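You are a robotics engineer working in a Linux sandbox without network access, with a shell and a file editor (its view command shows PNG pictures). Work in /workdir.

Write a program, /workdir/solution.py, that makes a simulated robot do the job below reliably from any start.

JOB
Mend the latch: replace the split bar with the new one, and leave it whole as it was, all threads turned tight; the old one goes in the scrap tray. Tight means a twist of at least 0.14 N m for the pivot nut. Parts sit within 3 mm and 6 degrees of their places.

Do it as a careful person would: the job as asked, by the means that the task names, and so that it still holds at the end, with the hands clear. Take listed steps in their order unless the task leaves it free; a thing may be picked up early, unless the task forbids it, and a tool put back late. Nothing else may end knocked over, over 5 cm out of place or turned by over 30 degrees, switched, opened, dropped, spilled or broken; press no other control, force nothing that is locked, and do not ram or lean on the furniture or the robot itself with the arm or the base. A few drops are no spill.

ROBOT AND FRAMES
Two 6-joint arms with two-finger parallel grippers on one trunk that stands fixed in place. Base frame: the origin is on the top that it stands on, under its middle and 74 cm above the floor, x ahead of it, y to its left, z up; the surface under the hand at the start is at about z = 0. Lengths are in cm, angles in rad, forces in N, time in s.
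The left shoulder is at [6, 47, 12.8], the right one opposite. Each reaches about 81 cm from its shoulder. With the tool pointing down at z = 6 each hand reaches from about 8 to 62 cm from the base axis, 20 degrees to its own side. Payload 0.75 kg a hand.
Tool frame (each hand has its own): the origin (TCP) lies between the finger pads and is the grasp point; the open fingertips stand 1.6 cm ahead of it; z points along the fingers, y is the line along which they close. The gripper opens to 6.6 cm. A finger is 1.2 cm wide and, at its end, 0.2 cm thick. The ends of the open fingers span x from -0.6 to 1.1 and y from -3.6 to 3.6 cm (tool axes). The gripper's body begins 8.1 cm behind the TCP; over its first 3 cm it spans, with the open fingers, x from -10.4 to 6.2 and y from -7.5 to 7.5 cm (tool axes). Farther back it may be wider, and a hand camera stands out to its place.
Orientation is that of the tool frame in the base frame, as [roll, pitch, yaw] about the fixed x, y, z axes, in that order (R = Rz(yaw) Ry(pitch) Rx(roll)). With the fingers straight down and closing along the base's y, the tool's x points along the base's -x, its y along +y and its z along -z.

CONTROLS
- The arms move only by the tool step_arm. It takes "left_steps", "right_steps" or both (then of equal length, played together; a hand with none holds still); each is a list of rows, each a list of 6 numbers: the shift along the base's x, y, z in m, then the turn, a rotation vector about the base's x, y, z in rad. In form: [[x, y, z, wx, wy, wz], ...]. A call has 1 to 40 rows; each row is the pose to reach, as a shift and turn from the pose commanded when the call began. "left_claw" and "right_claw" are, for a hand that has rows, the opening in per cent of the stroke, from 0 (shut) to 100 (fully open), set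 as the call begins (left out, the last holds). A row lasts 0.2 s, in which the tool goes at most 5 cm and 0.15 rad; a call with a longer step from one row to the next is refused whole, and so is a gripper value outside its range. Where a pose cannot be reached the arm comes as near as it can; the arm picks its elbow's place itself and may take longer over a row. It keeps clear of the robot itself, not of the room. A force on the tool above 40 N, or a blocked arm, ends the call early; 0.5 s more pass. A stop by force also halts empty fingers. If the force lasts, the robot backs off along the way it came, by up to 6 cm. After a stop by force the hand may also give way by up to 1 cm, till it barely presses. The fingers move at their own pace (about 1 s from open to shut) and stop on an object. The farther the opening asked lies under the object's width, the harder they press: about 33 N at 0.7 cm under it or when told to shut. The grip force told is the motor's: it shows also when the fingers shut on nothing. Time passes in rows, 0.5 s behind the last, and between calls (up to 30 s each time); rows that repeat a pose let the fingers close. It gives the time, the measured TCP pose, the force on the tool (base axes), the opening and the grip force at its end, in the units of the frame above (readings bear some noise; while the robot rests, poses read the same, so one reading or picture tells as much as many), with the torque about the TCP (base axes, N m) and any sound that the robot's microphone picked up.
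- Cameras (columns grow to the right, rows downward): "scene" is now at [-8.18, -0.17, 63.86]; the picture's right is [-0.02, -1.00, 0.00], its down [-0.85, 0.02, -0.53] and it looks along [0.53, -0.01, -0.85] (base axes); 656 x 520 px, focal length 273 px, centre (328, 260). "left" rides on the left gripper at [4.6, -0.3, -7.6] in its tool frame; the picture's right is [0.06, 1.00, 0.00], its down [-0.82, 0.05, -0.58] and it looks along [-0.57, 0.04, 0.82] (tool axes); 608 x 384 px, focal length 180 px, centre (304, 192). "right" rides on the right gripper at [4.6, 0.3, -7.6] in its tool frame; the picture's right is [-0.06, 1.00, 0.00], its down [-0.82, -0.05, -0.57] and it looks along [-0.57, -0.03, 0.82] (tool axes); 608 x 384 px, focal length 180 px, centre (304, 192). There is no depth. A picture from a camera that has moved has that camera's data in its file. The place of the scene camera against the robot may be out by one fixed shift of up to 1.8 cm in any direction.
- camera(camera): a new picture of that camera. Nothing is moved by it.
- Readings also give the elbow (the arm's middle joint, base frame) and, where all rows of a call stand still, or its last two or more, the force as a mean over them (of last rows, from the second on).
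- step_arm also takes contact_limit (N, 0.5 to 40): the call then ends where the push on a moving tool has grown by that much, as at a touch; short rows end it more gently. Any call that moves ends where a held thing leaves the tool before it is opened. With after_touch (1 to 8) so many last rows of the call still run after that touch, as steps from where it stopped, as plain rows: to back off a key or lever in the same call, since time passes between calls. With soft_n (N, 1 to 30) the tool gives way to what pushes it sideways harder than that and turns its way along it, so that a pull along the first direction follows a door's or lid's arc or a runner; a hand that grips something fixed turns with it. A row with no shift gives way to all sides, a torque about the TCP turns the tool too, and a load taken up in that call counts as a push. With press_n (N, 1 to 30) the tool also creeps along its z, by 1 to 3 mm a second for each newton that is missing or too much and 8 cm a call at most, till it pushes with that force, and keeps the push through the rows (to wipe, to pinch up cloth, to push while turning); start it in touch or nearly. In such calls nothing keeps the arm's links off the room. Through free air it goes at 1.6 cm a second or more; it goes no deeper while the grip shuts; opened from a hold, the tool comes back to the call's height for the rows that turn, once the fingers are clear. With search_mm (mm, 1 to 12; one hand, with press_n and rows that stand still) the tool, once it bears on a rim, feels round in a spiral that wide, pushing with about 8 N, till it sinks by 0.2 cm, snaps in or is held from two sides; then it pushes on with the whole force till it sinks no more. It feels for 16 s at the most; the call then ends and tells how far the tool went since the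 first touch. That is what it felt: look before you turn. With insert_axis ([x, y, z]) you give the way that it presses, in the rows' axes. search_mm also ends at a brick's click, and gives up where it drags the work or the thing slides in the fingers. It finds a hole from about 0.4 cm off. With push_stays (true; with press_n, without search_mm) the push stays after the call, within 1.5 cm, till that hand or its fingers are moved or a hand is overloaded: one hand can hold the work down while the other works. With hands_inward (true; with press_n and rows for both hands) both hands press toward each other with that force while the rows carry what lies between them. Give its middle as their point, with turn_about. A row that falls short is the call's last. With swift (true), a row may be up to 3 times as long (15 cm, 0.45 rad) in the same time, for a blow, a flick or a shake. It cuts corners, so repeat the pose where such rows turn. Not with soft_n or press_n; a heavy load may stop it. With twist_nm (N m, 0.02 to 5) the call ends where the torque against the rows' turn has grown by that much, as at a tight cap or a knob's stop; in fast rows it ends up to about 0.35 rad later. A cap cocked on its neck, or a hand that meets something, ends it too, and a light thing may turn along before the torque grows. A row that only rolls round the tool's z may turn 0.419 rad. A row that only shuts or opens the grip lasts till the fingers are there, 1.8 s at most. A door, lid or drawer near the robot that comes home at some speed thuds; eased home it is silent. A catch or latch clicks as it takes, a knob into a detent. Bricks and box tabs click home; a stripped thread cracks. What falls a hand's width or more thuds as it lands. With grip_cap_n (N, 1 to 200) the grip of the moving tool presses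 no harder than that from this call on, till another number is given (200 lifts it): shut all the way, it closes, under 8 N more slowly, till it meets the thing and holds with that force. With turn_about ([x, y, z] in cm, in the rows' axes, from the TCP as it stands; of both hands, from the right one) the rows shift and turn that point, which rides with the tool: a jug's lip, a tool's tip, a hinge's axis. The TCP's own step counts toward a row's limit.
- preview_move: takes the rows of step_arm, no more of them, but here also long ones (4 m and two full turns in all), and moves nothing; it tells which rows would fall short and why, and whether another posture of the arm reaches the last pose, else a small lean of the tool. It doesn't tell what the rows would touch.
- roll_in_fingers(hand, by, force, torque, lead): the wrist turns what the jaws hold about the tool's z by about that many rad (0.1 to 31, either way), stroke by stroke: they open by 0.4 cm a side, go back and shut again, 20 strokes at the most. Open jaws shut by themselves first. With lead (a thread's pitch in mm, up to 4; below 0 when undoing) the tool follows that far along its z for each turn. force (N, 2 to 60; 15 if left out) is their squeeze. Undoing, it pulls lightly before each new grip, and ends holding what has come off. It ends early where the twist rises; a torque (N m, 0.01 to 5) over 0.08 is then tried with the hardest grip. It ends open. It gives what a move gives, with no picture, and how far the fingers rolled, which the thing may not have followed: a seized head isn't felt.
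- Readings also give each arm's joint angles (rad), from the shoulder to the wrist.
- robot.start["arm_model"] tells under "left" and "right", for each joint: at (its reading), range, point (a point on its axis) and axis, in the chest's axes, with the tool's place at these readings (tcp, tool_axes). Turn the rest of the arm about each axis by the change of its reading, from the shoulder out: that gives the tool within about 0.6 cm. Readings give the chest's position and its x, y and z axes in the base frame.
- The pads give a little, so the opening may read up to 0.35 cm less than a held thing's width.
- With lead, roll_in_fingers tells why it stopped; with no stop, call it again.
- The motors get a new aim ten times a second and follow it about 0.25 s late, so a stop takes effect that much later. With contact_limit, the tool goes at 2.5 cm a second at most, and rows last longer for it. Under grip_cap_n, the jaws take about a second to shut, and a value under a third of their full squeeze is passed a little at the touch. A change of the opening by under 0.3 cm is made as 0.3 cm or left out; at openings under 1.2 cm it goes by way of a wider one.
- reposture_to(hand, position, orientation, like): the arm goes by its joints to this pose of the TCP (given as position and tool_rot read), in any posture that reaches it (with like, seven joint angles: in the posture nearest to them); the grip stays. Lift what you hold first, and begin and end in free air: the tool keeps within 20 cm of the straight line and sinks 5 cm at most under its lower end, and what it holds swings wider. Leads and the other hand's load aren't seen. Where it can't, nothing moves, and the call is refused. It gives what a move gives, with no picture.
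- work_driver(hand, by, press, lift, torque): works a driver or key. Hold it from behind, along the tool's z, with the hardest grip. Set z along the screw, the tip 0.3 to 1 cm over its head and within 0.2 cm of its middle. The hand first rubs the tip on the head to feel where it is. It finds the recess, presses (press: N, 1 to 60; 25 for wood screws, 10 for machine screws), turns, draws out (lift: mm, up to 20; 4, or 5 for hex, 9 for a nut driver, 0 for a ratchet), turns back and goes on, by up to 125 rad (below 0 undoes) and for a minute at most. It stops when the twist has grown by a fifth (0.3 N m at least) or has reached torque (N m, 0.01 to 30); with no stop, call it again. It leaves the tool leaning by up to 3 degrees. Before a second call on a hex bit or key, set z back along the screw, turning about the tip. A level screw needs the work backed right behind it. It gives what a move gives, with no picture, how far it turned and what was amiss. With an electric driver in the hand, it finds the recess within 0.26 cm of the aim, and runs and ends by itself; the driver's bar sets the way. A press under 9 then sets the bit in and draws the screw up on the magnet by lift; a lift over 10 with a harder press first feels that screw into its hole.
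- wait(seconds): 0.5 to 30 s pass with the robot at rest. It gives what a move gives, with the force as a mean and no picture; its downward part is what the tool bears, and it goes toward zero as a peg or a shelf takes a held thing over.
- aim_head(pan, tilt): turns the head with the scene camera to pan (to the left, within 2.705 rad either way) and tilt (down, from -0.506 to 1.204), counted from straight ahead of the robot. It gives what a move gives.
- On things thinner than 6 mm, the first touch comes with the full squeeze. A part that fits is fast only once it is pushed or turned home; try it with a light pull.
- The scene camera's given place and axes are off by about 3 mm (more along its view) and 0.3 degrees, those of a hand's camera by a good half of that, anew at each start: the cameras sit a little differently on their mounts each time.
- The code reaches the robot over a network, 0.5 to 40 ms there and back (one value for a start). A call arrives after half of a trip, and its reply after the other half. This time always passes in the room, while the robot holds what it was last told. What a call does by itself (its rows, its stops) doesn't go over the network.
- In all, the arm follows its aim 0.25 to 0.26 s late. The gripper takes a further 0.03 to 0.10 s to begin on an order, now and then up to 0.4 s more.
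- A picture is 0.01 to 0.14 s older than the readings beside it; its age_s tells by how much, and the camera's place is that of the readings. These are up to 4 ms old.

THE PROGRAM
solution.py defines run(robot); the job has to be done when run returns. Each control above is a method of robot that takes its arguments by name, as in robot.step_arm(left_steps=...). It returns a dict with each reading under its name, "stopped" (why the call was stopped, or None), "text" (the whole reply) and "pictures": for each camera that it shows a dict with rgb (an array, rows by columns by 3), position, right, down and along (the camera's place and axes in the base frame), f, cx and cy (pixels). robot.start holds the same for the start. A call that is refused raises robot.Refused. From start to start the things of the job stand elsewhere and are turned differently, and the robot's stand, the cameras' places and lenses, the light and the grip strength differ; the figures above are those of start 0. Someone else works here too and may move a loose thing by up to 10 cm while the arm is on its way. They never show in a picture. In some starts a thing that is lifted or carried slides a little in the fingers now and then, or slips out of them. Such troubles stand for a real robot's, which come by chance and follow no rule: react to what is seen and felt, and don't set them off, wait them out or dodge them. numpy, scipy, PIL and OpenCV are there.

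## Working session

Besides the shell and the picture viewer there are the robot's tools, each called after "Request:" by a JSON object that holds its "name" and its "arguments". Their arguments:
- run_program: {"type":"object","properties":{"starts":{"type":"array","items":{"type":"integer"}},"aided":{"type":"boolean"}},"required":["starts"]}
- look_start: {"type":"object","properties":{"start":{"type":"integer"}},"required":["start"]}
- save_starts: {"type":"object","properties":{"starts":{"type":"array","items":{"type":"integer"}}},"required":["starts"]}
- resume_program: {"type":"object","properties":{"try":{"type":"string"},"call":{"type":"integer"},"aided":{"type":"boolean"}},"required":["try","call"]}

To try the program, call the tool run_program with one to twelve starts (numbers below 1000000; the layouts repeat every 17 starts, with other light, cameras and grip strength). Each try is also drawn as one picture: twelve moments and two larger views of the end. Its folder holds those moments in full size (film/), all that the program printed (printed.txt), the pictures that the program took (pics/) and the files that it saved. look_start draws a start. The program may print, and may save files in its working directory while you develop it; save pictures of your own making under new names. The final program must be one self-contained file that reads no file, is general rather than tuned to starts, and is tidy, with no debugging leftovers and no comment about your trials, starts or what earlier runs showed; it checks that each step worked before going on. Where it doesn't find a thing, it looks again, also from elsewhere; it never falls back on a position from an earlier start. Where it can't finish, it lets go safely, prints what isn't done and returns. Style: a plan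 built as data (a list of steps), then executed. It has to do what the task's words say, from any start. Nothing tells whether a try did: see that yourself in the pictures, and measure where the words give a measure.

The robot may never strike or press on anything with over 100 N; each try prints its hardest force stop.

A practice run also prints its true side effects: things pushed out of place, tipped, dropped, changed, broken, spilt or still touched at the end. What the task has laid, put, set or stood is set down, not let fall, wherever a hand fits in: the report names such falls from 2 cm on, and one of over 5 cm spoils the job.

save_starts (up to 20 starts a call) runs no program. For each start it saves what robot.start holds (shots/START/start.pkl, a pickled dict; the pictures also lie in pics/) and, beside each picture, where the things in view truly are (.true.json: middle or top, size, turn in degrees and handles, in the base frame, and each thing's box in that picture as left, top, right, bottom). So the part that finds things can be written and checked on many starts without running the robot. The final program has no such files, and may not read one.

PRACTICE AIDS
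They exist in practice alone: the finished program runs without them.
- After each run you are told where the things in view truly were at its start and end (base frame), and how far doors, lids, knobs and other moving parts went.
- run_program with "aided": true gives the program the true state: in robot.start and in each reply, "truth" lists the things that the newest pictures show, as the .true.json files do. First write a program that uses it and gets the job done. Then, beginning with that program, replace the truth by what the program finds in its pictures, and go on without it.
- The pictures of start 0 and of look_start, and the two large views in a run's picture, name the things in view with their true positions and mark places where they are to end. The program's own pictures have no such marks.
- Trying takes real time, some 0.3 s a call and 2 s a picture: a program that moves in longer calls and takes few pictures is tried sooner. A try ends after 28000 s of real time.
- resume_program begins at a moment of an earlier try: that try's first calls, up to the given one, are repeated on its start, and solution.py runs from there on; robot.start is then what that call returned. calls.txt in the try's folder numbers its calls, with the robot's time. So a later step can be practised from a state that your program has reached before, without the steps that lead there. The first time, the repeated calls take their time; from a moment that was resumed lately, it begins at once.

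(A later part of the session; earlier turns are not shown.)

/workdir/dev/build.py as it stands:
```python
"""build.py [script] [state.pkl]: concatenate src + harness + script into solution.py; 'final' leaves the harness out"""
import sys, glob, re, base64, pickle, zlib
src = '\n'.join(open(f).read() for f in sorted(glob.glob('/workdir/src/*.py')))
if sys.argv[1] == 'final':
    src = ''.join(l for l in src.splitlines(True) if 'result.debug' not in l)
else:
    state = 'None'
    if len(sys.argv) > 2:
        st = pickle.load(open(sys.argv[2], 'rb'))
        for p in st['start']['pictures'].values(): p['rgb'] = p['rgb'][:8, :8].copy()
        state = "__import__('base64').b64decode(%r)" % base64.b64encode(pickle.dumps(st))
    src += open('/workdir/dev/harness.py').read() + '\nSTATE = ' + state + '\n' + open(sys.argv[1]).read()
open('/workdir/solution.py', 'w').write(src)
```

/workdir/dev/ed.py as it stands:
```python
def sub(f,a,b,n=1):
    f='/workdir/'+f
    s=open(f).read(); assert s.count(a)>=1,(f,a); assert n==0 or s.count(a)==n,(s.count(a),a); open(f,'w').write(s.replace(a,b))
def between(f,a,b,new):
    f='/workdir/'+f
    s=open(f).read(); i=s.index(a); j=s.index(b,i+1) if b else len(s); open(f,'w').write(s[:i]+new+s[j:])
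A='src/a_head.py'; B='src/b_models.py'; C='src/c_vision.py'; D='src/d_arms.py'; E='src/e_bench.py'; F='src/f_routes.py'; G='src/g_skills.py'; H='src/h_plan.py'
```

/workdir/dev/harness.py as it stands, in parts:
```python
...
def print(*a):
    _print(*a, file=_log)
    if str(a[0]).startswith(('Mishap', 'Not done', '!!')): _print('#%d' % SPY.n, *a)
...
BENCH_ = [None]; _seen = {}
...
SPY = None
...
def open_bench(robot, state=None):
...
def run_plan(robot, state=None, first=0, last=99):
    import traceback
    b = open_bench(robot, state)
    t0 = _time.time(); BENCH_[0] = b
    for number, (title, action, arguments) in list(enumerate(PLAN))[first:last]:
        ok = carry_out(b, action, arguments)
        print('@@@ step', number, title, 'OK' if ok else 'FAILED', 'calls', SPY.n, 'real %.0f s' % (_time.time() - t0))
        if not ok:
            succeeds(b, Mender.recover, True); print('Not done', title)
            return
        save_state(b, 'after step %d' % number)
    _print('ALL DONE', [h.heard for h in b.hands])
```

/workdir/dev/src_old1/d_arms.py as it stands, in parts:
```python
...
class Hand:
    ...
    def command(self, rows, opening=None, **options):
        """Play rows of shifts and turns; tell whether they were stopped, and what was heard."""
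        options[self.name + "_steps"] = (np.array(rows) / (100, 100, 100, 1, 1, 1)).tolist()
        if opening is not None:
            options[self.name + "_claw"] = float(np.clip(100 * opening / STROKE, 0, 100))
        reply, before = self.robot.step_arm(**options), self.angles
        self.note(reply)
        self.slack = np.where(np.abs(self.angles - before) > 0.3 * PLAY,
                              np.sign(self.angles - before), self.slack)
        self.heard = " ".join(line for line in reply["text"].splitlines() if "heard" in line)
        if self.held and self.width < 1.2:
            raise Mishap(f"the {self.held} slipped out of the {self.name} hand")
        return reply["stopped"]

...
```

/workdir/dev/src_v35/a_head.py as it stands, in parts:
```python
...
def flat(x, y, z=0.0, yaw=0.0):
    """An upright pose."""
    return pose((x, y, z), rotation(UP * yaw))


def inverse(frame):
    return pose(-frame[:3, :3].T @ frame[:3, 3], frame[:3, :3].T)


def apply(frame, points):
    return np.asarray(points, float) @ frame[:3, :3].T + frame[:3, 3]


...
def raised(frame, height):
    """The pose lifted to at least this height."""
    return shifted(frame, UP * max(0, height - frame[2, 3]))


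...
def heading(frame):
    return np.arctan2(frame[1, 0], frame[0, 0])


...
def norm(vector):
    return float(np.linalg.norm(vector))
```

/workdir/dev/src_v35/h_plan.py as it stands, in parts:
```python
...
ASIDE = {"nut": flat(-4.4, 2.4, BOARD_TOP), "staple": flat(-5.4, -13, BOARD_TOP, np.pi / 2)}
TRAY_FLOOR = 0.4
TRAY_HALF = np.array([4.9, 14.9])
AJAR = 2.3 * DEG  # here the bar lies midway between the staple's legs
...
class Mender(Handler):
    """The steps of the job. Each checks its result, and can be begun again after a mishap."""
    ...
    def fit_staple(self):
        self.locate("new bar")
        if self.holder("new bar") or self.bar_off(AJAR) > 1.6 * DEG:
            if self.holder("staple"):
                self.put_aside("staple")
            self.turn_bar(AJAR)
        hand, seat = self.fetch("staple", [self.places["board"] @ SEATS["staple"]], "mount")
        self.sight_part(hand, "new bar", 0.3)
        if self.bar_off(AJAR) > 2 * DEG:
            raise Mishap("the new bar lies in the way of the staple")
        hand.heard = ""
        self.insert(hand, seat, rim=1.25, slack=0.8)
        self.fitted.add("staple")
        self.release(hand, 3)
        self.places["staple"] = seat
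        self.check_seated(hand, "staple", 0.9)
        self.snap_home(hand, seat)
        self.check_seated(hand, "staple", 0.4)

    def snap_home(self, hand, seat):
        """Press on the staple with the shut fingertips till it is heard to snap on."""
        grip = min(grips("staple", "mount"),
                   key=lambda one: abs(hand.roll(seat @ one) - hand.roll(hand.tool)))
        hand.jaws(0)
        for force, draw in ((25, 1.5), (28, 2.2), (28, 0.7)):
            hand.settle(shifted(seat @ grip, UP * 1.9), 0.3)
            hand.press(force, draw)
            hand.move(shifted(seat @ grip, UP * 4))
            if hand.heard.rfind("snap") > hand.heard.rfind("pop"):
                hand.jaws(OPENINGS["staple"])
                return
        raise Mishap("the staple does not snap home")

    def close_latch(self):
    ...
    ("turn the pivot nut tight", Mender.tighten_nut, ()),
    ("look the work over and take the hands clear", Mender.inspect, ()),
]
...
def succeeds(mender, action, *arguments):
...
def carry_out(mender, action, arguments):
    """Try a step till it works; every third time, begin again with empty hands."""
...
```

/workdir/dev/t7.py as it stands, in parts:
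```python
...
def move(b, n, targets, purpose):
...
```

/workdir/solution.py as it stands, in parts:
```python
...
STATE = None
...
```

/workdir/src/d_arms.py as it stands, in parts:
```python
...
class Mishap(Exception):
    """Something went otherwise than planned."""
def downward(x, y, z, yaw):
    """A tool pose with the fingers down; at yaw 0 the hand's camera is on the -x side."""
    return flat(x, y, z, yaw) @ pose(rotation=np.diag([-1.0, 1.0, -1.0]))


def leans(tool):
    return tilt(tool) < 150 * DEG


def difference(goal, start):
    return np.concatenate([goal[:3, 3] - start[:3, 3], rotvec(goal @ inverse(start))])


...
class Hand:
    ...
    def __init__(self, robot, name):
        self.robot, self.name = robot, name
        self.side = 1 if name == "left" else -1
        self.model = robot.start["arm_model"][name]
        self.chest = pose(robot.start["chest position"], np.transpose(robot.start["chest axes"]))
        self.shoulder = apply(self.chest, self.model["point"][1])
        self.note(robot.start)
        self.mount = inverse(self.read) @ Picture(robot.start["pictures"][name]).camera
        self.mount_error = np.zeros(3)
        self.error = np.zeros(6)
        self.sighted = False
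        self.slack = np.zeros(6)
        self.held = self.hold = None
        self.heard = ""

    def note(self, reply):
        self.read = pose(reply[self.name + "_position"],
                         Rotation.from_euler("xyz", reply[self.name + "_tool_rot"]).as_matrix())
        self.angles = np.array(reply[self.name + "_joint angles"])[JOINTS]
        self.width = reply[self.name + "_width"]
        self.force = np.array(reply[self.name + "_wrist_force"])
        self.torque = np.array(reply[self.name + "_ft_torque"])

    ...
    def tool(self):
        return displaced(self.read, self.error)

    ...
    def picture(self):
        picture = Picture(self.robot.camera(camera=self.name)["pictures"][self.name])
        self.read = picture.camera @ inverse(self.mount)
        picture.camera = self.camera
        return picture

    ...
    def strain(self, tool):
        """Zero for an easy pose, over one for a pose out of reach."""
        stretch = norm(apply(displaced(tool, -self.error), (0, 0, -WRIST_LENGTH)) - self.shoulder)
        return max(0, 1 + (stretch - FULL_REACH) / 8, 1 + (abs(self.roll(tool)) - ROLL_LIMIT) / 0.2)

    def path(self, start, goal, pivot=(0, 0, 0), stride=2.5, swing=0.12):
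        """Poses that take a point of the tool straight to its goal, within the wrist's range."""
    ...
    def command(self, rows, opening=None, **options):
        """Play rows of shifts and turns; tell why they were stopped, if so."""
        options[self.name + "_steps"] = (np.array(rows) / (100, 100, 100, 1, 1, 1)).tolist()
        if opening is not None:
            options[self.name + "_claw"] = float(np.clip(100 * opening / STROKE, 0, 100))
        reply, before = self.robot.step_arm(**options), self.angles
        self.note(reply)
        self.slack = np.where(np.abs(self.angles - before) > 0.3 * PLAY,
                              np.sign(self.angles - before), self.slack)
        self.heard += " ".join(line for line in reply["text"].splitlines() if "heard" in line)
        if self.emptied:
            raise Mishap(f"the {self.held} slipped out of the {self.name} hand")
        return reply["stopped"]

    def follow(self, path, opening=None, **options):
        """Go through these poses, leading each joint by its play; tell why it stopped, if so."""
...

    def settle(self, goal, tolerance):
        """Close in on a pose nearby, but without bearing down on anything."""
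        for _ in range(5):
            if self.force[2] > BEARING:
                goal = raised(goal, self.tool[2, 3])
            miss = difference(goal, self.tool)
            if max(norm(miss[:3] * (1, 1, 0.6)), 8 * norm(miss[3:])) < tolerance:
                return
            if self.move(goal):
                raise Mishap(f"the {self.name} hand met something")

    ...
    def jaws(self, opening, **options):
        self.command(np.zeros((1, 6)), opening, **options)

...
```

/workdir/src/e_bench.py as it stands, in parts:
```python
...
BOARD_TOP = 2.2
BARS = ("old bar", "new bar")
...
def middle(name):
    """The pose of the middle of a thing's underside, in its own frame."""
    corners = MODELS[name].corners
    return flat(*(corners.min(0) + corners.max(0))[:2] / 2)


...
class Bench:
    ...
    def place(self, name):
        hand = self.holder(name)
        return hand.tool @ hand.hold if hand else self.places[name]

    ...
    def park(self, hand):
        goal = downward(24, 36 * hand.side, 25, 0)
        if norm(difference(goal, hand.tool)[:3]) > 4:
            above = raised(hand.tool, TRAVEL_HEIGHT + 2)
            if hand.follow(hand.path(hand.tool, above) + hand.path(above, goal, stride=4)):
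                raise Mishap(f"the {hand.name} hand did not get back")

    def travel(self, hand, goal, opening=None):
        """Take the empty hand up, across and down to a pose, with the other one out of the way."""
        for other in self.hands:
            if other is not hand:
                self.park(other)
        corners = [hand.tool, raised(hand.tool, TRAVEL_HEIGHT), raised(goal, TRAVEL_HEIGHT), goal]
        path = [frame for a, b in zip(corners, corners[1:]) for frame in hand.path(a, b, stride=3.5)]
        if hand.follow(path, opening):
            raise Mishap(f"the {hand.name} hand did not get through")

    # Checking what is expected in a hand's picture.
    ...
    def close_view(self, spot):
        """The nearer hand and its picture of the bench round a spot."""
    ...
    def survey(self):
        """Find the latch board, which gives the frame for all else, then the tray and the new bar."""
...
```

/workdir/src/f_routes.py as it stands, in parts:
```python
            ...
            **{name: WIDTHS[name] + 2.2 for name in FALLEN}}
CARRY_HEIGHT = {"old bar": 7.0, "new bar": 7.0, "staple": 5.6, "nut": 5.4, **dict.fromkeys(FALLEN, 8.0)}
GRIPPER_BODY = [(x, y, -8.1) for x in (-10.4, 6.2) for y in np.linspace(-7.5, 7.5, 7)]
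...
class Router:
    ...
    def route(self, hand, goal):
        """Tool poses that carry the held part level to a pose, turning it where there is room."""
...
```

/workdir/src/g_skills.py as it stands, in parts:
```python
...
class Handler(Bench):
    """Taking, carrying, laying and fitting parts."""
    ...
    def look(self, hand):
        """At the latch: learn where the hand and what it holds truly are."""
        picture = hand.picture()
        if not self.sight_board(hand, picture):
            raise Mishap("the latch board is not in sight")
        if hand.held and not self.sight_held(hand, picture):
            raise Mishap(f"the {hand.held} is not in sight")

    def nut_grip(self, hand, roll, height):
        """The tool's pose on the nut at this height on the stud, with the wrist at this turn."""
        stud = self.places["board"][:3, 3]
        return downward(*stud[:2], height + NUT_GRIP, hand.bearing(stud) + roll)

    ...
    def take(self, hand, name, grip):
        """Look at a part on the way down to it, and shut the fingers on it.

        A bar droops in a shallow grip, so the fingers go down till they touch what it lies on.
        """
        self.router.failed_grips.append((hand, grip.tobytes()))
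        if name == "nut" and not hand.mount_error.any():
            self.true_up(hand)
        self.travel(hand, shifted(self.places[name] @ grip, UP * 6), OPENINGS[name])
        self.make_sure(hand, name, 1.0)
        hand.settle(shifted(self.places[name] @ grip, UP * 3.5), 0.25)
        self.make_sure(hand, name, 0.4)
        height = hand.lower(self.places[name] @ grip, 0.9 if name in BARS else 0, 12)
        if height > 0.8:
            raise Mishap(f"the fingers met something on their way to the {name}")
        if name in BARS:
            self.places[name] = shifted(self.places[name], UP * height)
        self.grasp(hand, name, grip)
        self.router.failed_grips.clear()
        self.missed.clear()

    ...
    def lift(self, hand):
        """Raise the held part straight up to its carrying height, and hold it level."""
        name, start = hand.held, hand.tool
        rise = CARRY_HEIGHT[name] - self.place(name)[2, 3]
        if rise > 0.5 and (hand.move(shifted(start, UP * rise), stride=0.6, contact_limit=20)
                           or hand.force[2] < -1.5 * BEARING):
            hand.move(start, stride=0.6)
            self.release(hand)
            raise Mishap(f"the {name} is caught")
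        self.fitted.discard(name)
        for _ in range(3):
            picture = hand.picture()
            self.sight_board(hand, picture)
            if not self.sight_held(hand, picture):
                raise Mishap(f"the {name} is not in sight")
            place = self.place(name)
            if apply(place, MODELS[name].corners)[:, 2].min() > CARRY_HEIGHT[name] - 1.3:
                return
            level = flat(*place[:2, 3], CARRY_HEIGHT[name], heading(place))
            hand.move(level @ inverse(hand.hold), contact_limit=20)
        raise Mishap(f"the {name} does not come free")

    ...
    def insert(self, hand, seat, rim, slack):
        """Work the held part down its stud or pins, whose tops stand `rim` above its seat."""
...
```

```bash
cd /workdir && python3 - <<'E'
import sys; sys.path.insert(0,'dev')
from ed import *
sub(D,'''        self.heard = ""
''','''        self.pops = 0  # push fits heard to come loose, less those heard to snap home
''')
sub(D,'''        self.heard += " ".join(line for line in reply["text"].splitlines() if "heard" in line)
''','''        heard = " ".join(line for line in reply["text"].splitlines() if "heard" in line)
        self.pops += heard.count("pop") - heard.count("snap")
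''')
sub(D,'''    def settle(self, goal, tolerance):''','''    def reposture(self, goal):
        """Go to a pose by the joints, in the posture that the arm began in."""
        self.note(self.robot.reposture_to(
            hand=self.name, position=goal[:3, 3].tolist(), like=self.model["at"],
            orientation=Rotation.from_matrix(goal[:3, :3]).as_euler("xyz").tolist()))

    def settle(self, goal, tolerance):''')
sub(E,'''                raise Mishap(f"the {hand.name} hand did not get back")
''','''                hand.reposture(goal)
            if norm(difference(goal, hand.tool)[:3]) > 4:
                raise Mishap(f"the {hand.name} hand did not get back")
''')
sub(E,'''        if hand.follow(path, opening):
            raise''','''        if hand.follow(path, opening):
            self.park(hand)
            raise''')
sub(F,'"old bar": 7.0, "new bar": 7.0','"old bar": 8.5, "new bar": 8.5')
sub(G,'''        if name == "nut" and not hand.mount_error.any():
''','''        if name == "nut" and not hand.mount_error.any() and hand.strain(self.nut_grip(hand, 0, 9)) < 1:
''')
sub(G,'''        """Raise the held part straight up to its carrying height, and hold it level."""
''','''        """Raise the held part straight up to its carrying height, and hold it level.

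        A drooping bar is drawn back a little as it is levelled, in case its end butts against something.
        """
''')
sub(G,'''            level = flat(*place[:2, 3], CARRY_HEIGHT[name], heading(place))
            hand.move(level @ inverse(hand.hold), contact_limit=20)
''','''            level = flat(*apply(place, (0, name in BARS, 0))[:2], CARRY_HEIGHT[name], heading(place))
            if name in BARS and leans(level @ inverse(hand.hold)):
                break
            hand.move(level @ inverse(hand.hold), contact_limit=20)
''')
sub(H,'''TRAY_FLOOR = 0.4
''','''KEEPER = flat(-3.6, -24.6, BOARD_TOP)
TRAY_FLOOR = 0.4
''')
sub(H,'''        hand.heard = ""
''','''        loose = self.loose_fits()
''')
sub(H,'self.snap_home(hand, seat)','self.snap_home(hand, "staple", seat, loose)')
sub(H,'''    def snap_home(self, hand, seat):
        """Press on the staple with the shut fingertips till it is heard to snap on."""
''','''    def loose_fits(self):
        return sum(hand.pops for hand in self.hands)

    def snap_home(self, hand, name, seat, loose):
        """Press on a push fit with the shut fingertips till fewer than so many are loose."""
''')
sub(H,'if hand.heard.rfind("snap") > hand.heard.rfind("pop"):','if self.loose_fits() < loose:')
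sub(H,'''        raise Mishap("the staple does not snap home")
''','''        raise Mishap(f"the {name} does not snap home")

    def secure_keeper(self):
        if self.loose_fits() > 0:
            seat = self.places["board"] @ KEEPER
            hand, _ = self.close_view(seat[:2, 3])
            self.travel(hand, downward(*seat[:2, 3], 9, 0))
            self.look(hand)
            self.snap_home(hand, "keeper", seat, 1)
''')
sub(H,'''    ("look the work over''','''    ("press the keeper home if it was knocked loose", Mender.secure_keeper, ()),
    ("look the work over''')
sub('dev/harness.py',"[h.heard for h in b.hands]","[h.pops for h in b.hands]")
E
cat > dev/k1.py <<'E'
def run(robot):
    b = open_bench(robot); BENCH_[0] = b
    b.survey()
    seat = b.places['board'] @ KEEPER
    hand, _ = b.close_view(seat[:2, 3])
    b.travel(hand, downward(*seat[:2, 3], 9, 0), 4.2); b.look(hand)
    hand.settle(downward(*seat[:2, 3], 5.3, 0), 0.2)
    hand.jaws(0)
    for f in (4, 6, 9, 12, 16):
        hand.command(np.zeros((3, 6)), press_n=f, insert_axis=[0, 0, 1])
        if hand.pops: break
    hand.jaws(4.2); hand.move(raised(hand.tool, 12)); hand.picture()
    _print('pops', hand.pops, [(t['centre'], t['tilt']) for t in SPY.truth if 'keeper' in t['name']])
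    _print(carry_out(b, Mender.secure_keeper, ()))
    hand.picture()
    _print('pops', hand.pops, [(t['centre'], t['tilt']) for t in SPY.truth if 'keeper' in t['name']])
    # stretch the arm, then see that it gets back
    hand = b.hands[0]
    _print(succeeds(b, Mender.travel, hand, downward(40, -8, 14, 1.0)), hand.tool[:3, 3], hand.angles)
    hand.follow(hand.path(hand.tool, downward(40, -8, 9, 1.0))); _print(hand.tool[:3, 3], hand.angles)
    hand.reposture(downward(24, 36, 25, 0)); _print(hand.tool[:3, 3], hand.angles)
E
python3 dev/build.py dev/k1.py; export OMP_NUM_THREADS=1 OPENBLAS_NUM_THREADS=1; timeout 500 python3 dev/t7.py | cut -c1-200
```

```text
0 [37.7 18. ] new (31,-12,-86°)
    staple l g-0/0 roll 0.9>-0.6 ->(32,5,-90°) n15 crowd 0.0 strain 0.90 [0.0s 0.1s]
    old bar l g0/-90 roll -0.8>-1.1 ->(17,0,-40°) n16 crowd 0.0 strain 0.00 [0.9s 0.1s] | r g13/90 roll -0.5>-0.7 ->(37,-22,-90°) n17 crowd 0.0 strain 0.00 [0.0s 0.1s]
    new bar r g16/90 roll -1.0>-0.1 ->(20,0,-20°) n12 crowd 0.0 strain 0.00 [0.5s 0.1s] | l g0/-90 roll -0.8>-0.7 ->(39,6,6°) n14 crowd 0.0 strain 0.00 [0.0s 0.1s]
1 [37.7 18. ] new (15,13,158°)
    staple l g-0/0 roll 0.9>-0.6 ->(32,5,-90°) n15 crowd 0.0 strain 0.90 [0.0s 0.1s]
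    old bar l g0/-90 roll -0.8>-0.8 ->(20,0,-20°) n13 crowd 0.0 strain 0.00 [0.5s 0.1s] | r g13/90 roll -0.1>-0.7 ->(37,-22,-90°) n17 crowd 0.0 strain 0.08 [0.0s 0.1s]
    new bar l g0/-90 roll 2.7>-0.7 ->(39,6,6°) n30 crowd 0.0 strain 0.03 [0.0s 0.2s]
2 [37.7 18. ] new (25,13,178°)
    staple l g-0/0 roll 0.9>-0.6 ->(32,5,-90°) n15 crowd 0.0 strain 0.90 [0.0s 0.1s]
    old bar l g0/-90 roll -0.8>-0.7 ->(14,0,-20°) n16 crowd 0.0 strain 0.00 [0.4s 0.1s] | r g13/90 roll -0.2>-0.7 ->(37,-22,-90°) n19 crowd 0.0 strain 0.00 [0.0s 0.2s]
    new bar l g0/-90 roll 2.7>-0.7 ->(39,6,6°) n27 crowd 0.0 strain 0.37 [0.0s 0.2s]
3 [37.7 -2. ] new (16,-16,138°)
    staple r g-0/0 roll -0.7>0.7 ->(32,-15,90°) n22 crowd 0.0 strain 0.00 [0.0s 0.1s]
    old bar r g0/-90 roll -2.5>-0.3 ->(37,-42,90°) n25 crowd 0.0 strain 0.86 [0.0s 0.2s]
    new bar r g0/-90 roll -0.6>-2.4 ->(39,-14,6°) n26 crowd 0.0 strain 0.86 [0.0s 0.2s]
4 [37.7 18. ] new (16,6,5°)
    staple l g-0/0 roll 0.9>-0.6 ->(32,5,-90°) n15 crowd 0.0 strain 0.90 [0.0s 0.1s]
    old bar l g0/-90 roll -0.8>-0.5 ->(26,0,0°) n8 crowd 0.0 strain 0.00 [0.4s 0.1s] | r g13/90 roll 0.4>-0.7 ->(37,-22,-90°) n15 crowd 0.3 strain 0.33 [0.0s 0.2s]
    new bar l g0/-90 roll -0.2>-0.7 ->(39,6,6°) n13 crowd 0.0 strain 0.00 [0.0s 0.1s]
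5 [37.7 18. ] new (17,-0,15°)
    staple l g-0/0 roll 0.9>-0.6 ->(32,5,-90°) n15 crowd 0.0 strain 0.90 [0.0s 0.1s]
    old bar l g0/-90 roll -0.8>-0.6 ->(26,4,0°) n7 crowd 0.0 strain 0.00 [0.5s 0.1s] | r g16/90 roll 0.4>-0.8 ->(37,-22,-90°) n30 crowd 0.0 strain 0.44 [0.0s 0.2s]
    new bar l g0/-90 roll 0.0>-0.7 ->(39,6,6°) n14 crowd 0.0 strain 0.00 [0.0s 0.1s]
6 [37.7 -2. ] new (12,-21,57°)
    staple r g-0/0 roll -0.7>0.7 ->(32,-15,90°) n22 crowd 0.0 strain 0.00 [0.0s 0.1s]
    old bar r g0/-90 roll -2.5>-0.3 ->(37,-42,90°) n25 crowd 0.0 strain 0.86 [0.0s 0.2s]
    new bar r g0/-90 roll -2.2>-2.4 ->(39,-14,6°) n20 crowd 0.0 strain 0.87 [0.0s 0.1s]
7 [37.7 18. ] new (22,11,-178°)
    staple l g-0/0 roll 0.9>-0.6 ->(32,5,-90°) n15 crowd 0.0 strain 0.90 [0.0s 0.1s]
    old bar l g0/-90 roll -0.8>-0.2 ->(14,0,0°) n14 crowd 0.0 strain 0.00 [0.3s 0.1s] | r g13/90 roll 0.2>-0.7 ->(37,-22,-90°) n19 crowd 0.0 strain 0.00 [0.0s 0.2s]
    new bar l g0/-90 roll 2.8>-0.7 ->(39,6,6°) n28 crowd 0.0 strain 1.00 [0.0s 0.2s]
8 [37.7  3. ] new (20,-2,23°)
    staple r g-0/0 roll -0.8>0.6 ->(32,-10,90°) n22 crowd 0.0 strain 0.00 [0.0s 0.1s]
    old bar l g0/-90 roll -0.6>0.2 ->(17,-12,20°) n14 crowd 0.0 strain 0.86 [0.3s 0.1s] | r g13/90 roll 0.7>-0.3 ->(37,-37,-90°) n19 crowd 0.0 strain 0.00 [0.0s 0.2s]
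    new bar l g0/-90 roll 0.2>-0.5 ->(39,-9,6°) n13 crowd 0.0 strain 0.86 [0.0s 0.1s]
9 [37.7 18. ] new (22,-12,88°)
    staple l g-0/0 roll 0.9>-0.6 ->(32,5,-90°) n15 crowd 0.0 strain 0.90 [0.0s 0.1s]
    old bar l g0/-90 roll -0.8>-1.2 ->(17,4,-40°) n16 crowd 0.0 strain 0.00 [1.1s 0.1s] | r g16/90 roll -0.5>-0.8 ->(37,-22,-90°) n20 crowd 0.0 strain 0.16 [0.0s 0.1s]
    new bar r g13/90 roll 2.0>0.4 ->(23,0,0°) n14 crowd 0.0 strain 0.20 [0.6s 0.1s] | l g0/-90 roll -0.4>-0.7 ->(39,6,6°) n11 crowd 0.0 strain 0.00 [0.0s 0.1s]
10 [37.7  3. ] new (17,-10,34°)
    staple r g-0/0 roll -0.8>0.6 ->(32,-10,90°) n22 crowd 0.0 strain 0.00 [0.0s 0.1s]
    old bar l g0/-90 roll -0.6>-0.5 ->(26,0,0°) n9 crowd 0.0 strain 0.86 [0.4s 0.1s] | r g13/90 roll 0.4>-0.3 ->(37,-37,-90°) n36 crowd 0.0 strain 0.33 [0.0s 0.2s]
    new bar r g13/90 roll 0.9>0.4 ->(23,-8,0°) n6 crowd 0.0 strain 0.00 [0.5s 0.1s] | l g0/-90 roll -0.4>-0.5 ->(39,-9,6°) n10 crowd 0.0 strain 0.86 [0.0s 0.1s]
11 [37.7 18. ] new (34,25,91°)
    staple l g-0/0 roll 0.9>-0.6 ->(32,5,-90°) n15 crowd 0.0 strain 0.90 [0.0s 0.1s]
    old bar l g0/-90 roll -0.8>-1.1 ->(14,0,-40°) n18 crowd 0.0 strain 0.00 [0.6s 0.1s] | r g13/-90 roll 2.6>2.4 ->(35,-16,-87°) n16 crowd 0.9 strain 0.00 [0.0s 0.1s]
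    new bar l g0/-90 roll 0.9>-0.7 ->(39,6,6°) n25 crowd 0.1 strain 0.00 [0.0s 0.2s]
12 [37.7  8. ] new (15,4,33°)
    staple r g-0/0 roll -0.9>0.6 ->(32,-5,90°) n22 crowd 0.0 strain 0.33 [0.0s 0.1s]
    old bar l g0/-90 roll -0.7>-0.2 ->(14,-16,0°) n15 crowd 0.0 strain 0.56 [0.4s 0.1s] | r g13/90 roll 0.3>-0.5 ->(37,-32,-90°) n17 crowd 0.0 strain 0.00 [0.0s 0.2s]
    new bar l g0/-90 roll 0.5>-0.6 ->(39,-4,6°) n17 crowd 0.0 strain 0.39 [0.0s 0.1s]
13 [37.7 18. ] new (18,14,141°)
    staple l g-0/0 roll 0.9>-0.6 ->(32,5,-90°) n15 crowd 0.0 strain 0.90 [0.0s 0.1s]
    old bar l g0/-90 roll -0.8>-0.8 ->(20,0,-20°) n13 crowd 0.0 strain 0.00 [0.4s 0.1s] | r g13/90 roll -0.1>-0.7 ->(37,-22,-90°) n17 crowd 0.0 strain 0.08 [0.0s 0.2s]
    new bar l g0/-90 roll 2.3>-0.7 ->(39,6,6°) n26 crowd 0.0 strain 0.00 [0.0s 0.2s]
14 [37.7 18. ] new (20,4,159°)
    staple l g-0/0 roll 0.9>-0.6 ->(32,5,-90°) n15 crowd 0.0 strain 0.90 [0.0s 0.1s]
    old bar l g0/-90 roll -0.8>-0.7 ->(14,4,-20°) n15 crowd 0.0 strain 0.00 [0.4s 0.1s] | r g13/90 roll -0.2>-0.7 ->(37,-22,-90°) n20 crowd 0.0 strain 0.39 [0.0s 0.2s]
    new bar l g0/-90 roll 2.6>-0.7 ->(39,6,6°) n26 crowd 0.0 strain 0.89 [0.0s 0.2s]
15 [37.7 18. ] new (19,13,36°)
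    staple l g-0/0 roll 0.9>-0.6 ->(32,5,-90°) n15 crowd 0.0 strain 0.90 [0.0s 0.1s]
    old bar l g0/-90 roll -0.8>0.2 ->(14,0,20°) n16 crowd 0.0 strain 0.00 [0.4s 0.1s] | r g13/90 roll 0.5>-0.7 ->(37,-22,-90°) n19 crowd 0.0 strain 0.00 [0.0s 0.2s]
    new bar l g0/-90 roll 0.4>-0.7 ->(39,6,6°) n15 crowd 0.0 strain 0.00 [0.0s 0.1s]
16 [37.7 -2. ] new (17,-6,-142°)
    staple r g-0/0 roll -0.7>0.7 ->(32,-15,90°) n22 crowd 0.0 strain 0.00 [0.0s 0.1s]
    old bar r g0/-90 roll -2.5>-0.3 ->(37,-42,90°) n25 crowd 0.0 strain 0.86 [0.0s 0.2s]
    new bar r g0/-90 roll 1.2>-2.4 ->(39,-14,6°) n35 crowd 0.0 strain 0.87 [0.0s 0.2s]
```

Request:
{"name": "run_program", "arguments": {"starts": [1,3], "aided": true}}

```text
start 1: the program ran to its end; ended at 66 s after 37 calls; force stops 0; side effects: none; picture: runs/037_start1/film.png
truly, at the start (base frame, cm): new bar middle [14.8, 13.3, 2.0], turned 68.0 degrees; latch staple middle [38.3, 2.0, 3.6], turned -90.0 degrees; latch keeper middle [35.0, -6.6, 3.6], turned -90.0 degrees; pivot nut middle [37.7, 18.0, 4.9], turned -90.0 degrees; split bar middle [37.7, 6.0, 4.2], turned -90.0 degrees; latch scrap top [36.7, -22.0, 0.4], turned -90.0 degrees; scrap tray middle [36.7, -22.0, 1.5], turned -90.0 degrees; latch leaflet middle [58.7, 12.2, 13.3], turned -90.0 degrees; front shoe middle [24.4, 47.1, 2.5], turned -90.0 degrees; shoe spring middle [26.3, 52.9, 1.4], turned -90.0 degrees; shoe spring middle [22.5, 52.9, 1.4], turned -90.0 degrees
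truly, at the end (base frame, cm): new bar middle [14.8, 13.3, 2.0], turned 68.0 degrees; latch staple middle [38.3, 2.0, 3.6], turned -90.0 degrees; latch keeper middle [35.0, -6.6, 3.6], turned -90.0 degrees; pivot nut middle [37.7, 18.0, 4.9], turned -90.0 degrees; split bar middle [37.7, 6.0, 4.2], turned -90.0 degrees; latch scrap top [36.7, -22.0, 0.4], turned -90.0 degrees; front shoe middle [24.4, 47.1, 2.5], turned -90.0 degrees; shoe spring middle [22.5, 52.9, 1.4], turned -90.0 degrees; shoe spring middle [26.3, 52.9, 1.4], turned -90.0 degrees; scrap tray middle [36.7, -22.0, 1.5], turned -90.0 degrees; latch leaflet middle [58.7, 12.2, 13.3], turned -90.0 degrees; drum clamp plate middle [24.4, 74.8, 2.2], turned -90.0 degrees
pops 1 [([35.0, -6.6, 3.7], 0)]
True
pops 0 [([35.0, -6.6, 3.6], 0)]
#35 Mishap: the left hand did not get through
False [23.63 36.7  25.71] [ 0.53 -0.51  1.96  0.    1.69  0.53]
[37.81 -1.28 10.91] [ 0.99  1.02  0.3  -0.01  1.82  1.84]
[24.09 35.84 24.73] [ 0.55 -0.47  1.96  0.    1.67  0.55]

start 3: the program ran to its end; ended at 61 s after 36 calls; force stops 0; side effects: none; picture: runs/037_start3/film.png
truly, at the start (base frame, cm): new bar middle [16.0, -16.4, 2.0], turned 48.0 degrees; latch staple middle [38.3, -18.0, 3.6], turned -90.0 degrees; latch keeper middle [35.0, -26.6, 3.6], turned -90.0 degrees; pivot nut middle [37.7, -2.0, 4.9], turned -90.0 degrees; split bar middle [37.7, -14.0, 4.2], turned -90.0 degrees; latch scrap top [36.7, -42.0, 0.4], turned -90.0 degrees; drum clamp plate middle [24.4, 54.8, 2.2], turned -90.0 degrees; setting plate middle [24.4, 60.0, 2.1], turned -90.0 degrees; shoe spring middle [26.3, 32.9, 1.4], turned -90.0 degrees; shoe spring middle [22.5, 32.9, 1.4],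 turned -90.0 degrees; front shoe middle [24.4, 27.1, 2.5], turned -90.0 degrees; scrap tray middle [36.7, -42.0, 1.5], turned -90.0 degrees
truly, at the end (base frame, cm): new bar middle [16.0, -16.4, 2.0], turned 48.0 degrees; latch staple middle [38.3, -18.0, 3.6], turned -90.0 degrees; latch keeper middle [35.0, -26.6, 3.6], turned -90.0 degrees; pivot nut middle [37.7, -2.0, 4.9], turned -90.0 degrees; split bar middle [37.7, -14.0, 4.2], turned -90.0 degrees; latch scrap top [36.7, -42.0, 0.4], turned -90.0 degrees; front shoe middle [24.4, 27.1, 2.5], turned -90.0 degrees; shoe spring middle [22.5, 32.9, 1.4], turned -90.0 degrees; shoe spring middle [26.3, 32.9, 1.4], turned -90.0 degrees; scrap tray middle [36.7, -42.0, 1.5], turned -90.0 degrees; drum clamp plate middle [24.4, 54.8, 2.2], turned -90.0 degrees; setting plate middle [24.4, 60.0, 2.1], turned -90.0 degrees
pops 1 [([35.0, -26.6, 3.7], 0)]
True
pops 0 [([35.0, -26.6, 3.6], 0)]
#34 Mishap: the left hand did not get through
False [23.97 36.17 26.15] [ 0.54 -0.5   1.93  0.01  1.69  0.54]
[37.59 -1.26 10.49] [0.99 1.05 0.26 0.01 1.85 1.85]
[24.09 35.91 24.76] [ 0.55 -0.47  1.96  0.    1.67  0.55]
```

```bash
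cd /workdir && cat > dev/bardrops.py <<'E'
_carry = Handler.carry
_count_ = {}
def carry(self, hand, target):
    name = hand.held
    if name in BARS and _count_.get(name, 0) < 2:
        _count_[name] = _count_.get(name, 0) + 1
        path = self.router.route(hand, raised(target, CARRY_HEIGHT[name]))
        k = RNG.integers(0, len(path))
        hand.follow(path[:k + 1])
        print('!! test drop of', name, 'at', (self.place(name) @ middle(name))[:3, 3].round(0))
        hand.follow(path[k + 1:k + 4] or [hand.tool], opening=hand.width + 0.9)
        hand.jaws(0)
    _carry(self, hand, target)
Handler.carry = carry
def run(robot):
    global RNG
    RNG = np.random.default_rng(int(robot.start['pictures']['scene']['rgb'].sum()))
    run_plan(robot, STATE)
E
sed -i 's/abs(t\[.tilt.\] - old\[2\]) > 8)/abs(t["tilt"] - old[2]) > 25)/' dev/harness.py; grep -n "went" dev/harness.py | cut -c1-250; python3 dev/build.py dev/bardrops.py
```

```text
17:        if old and not held and not old[1] and (norm(c - old[0]) > 1.6 or abs(t["tilt"] - old[2]) > 25): print('!! %s went %s -> %s tilt %s' % (name, old[0], c, t['tilt']))
```

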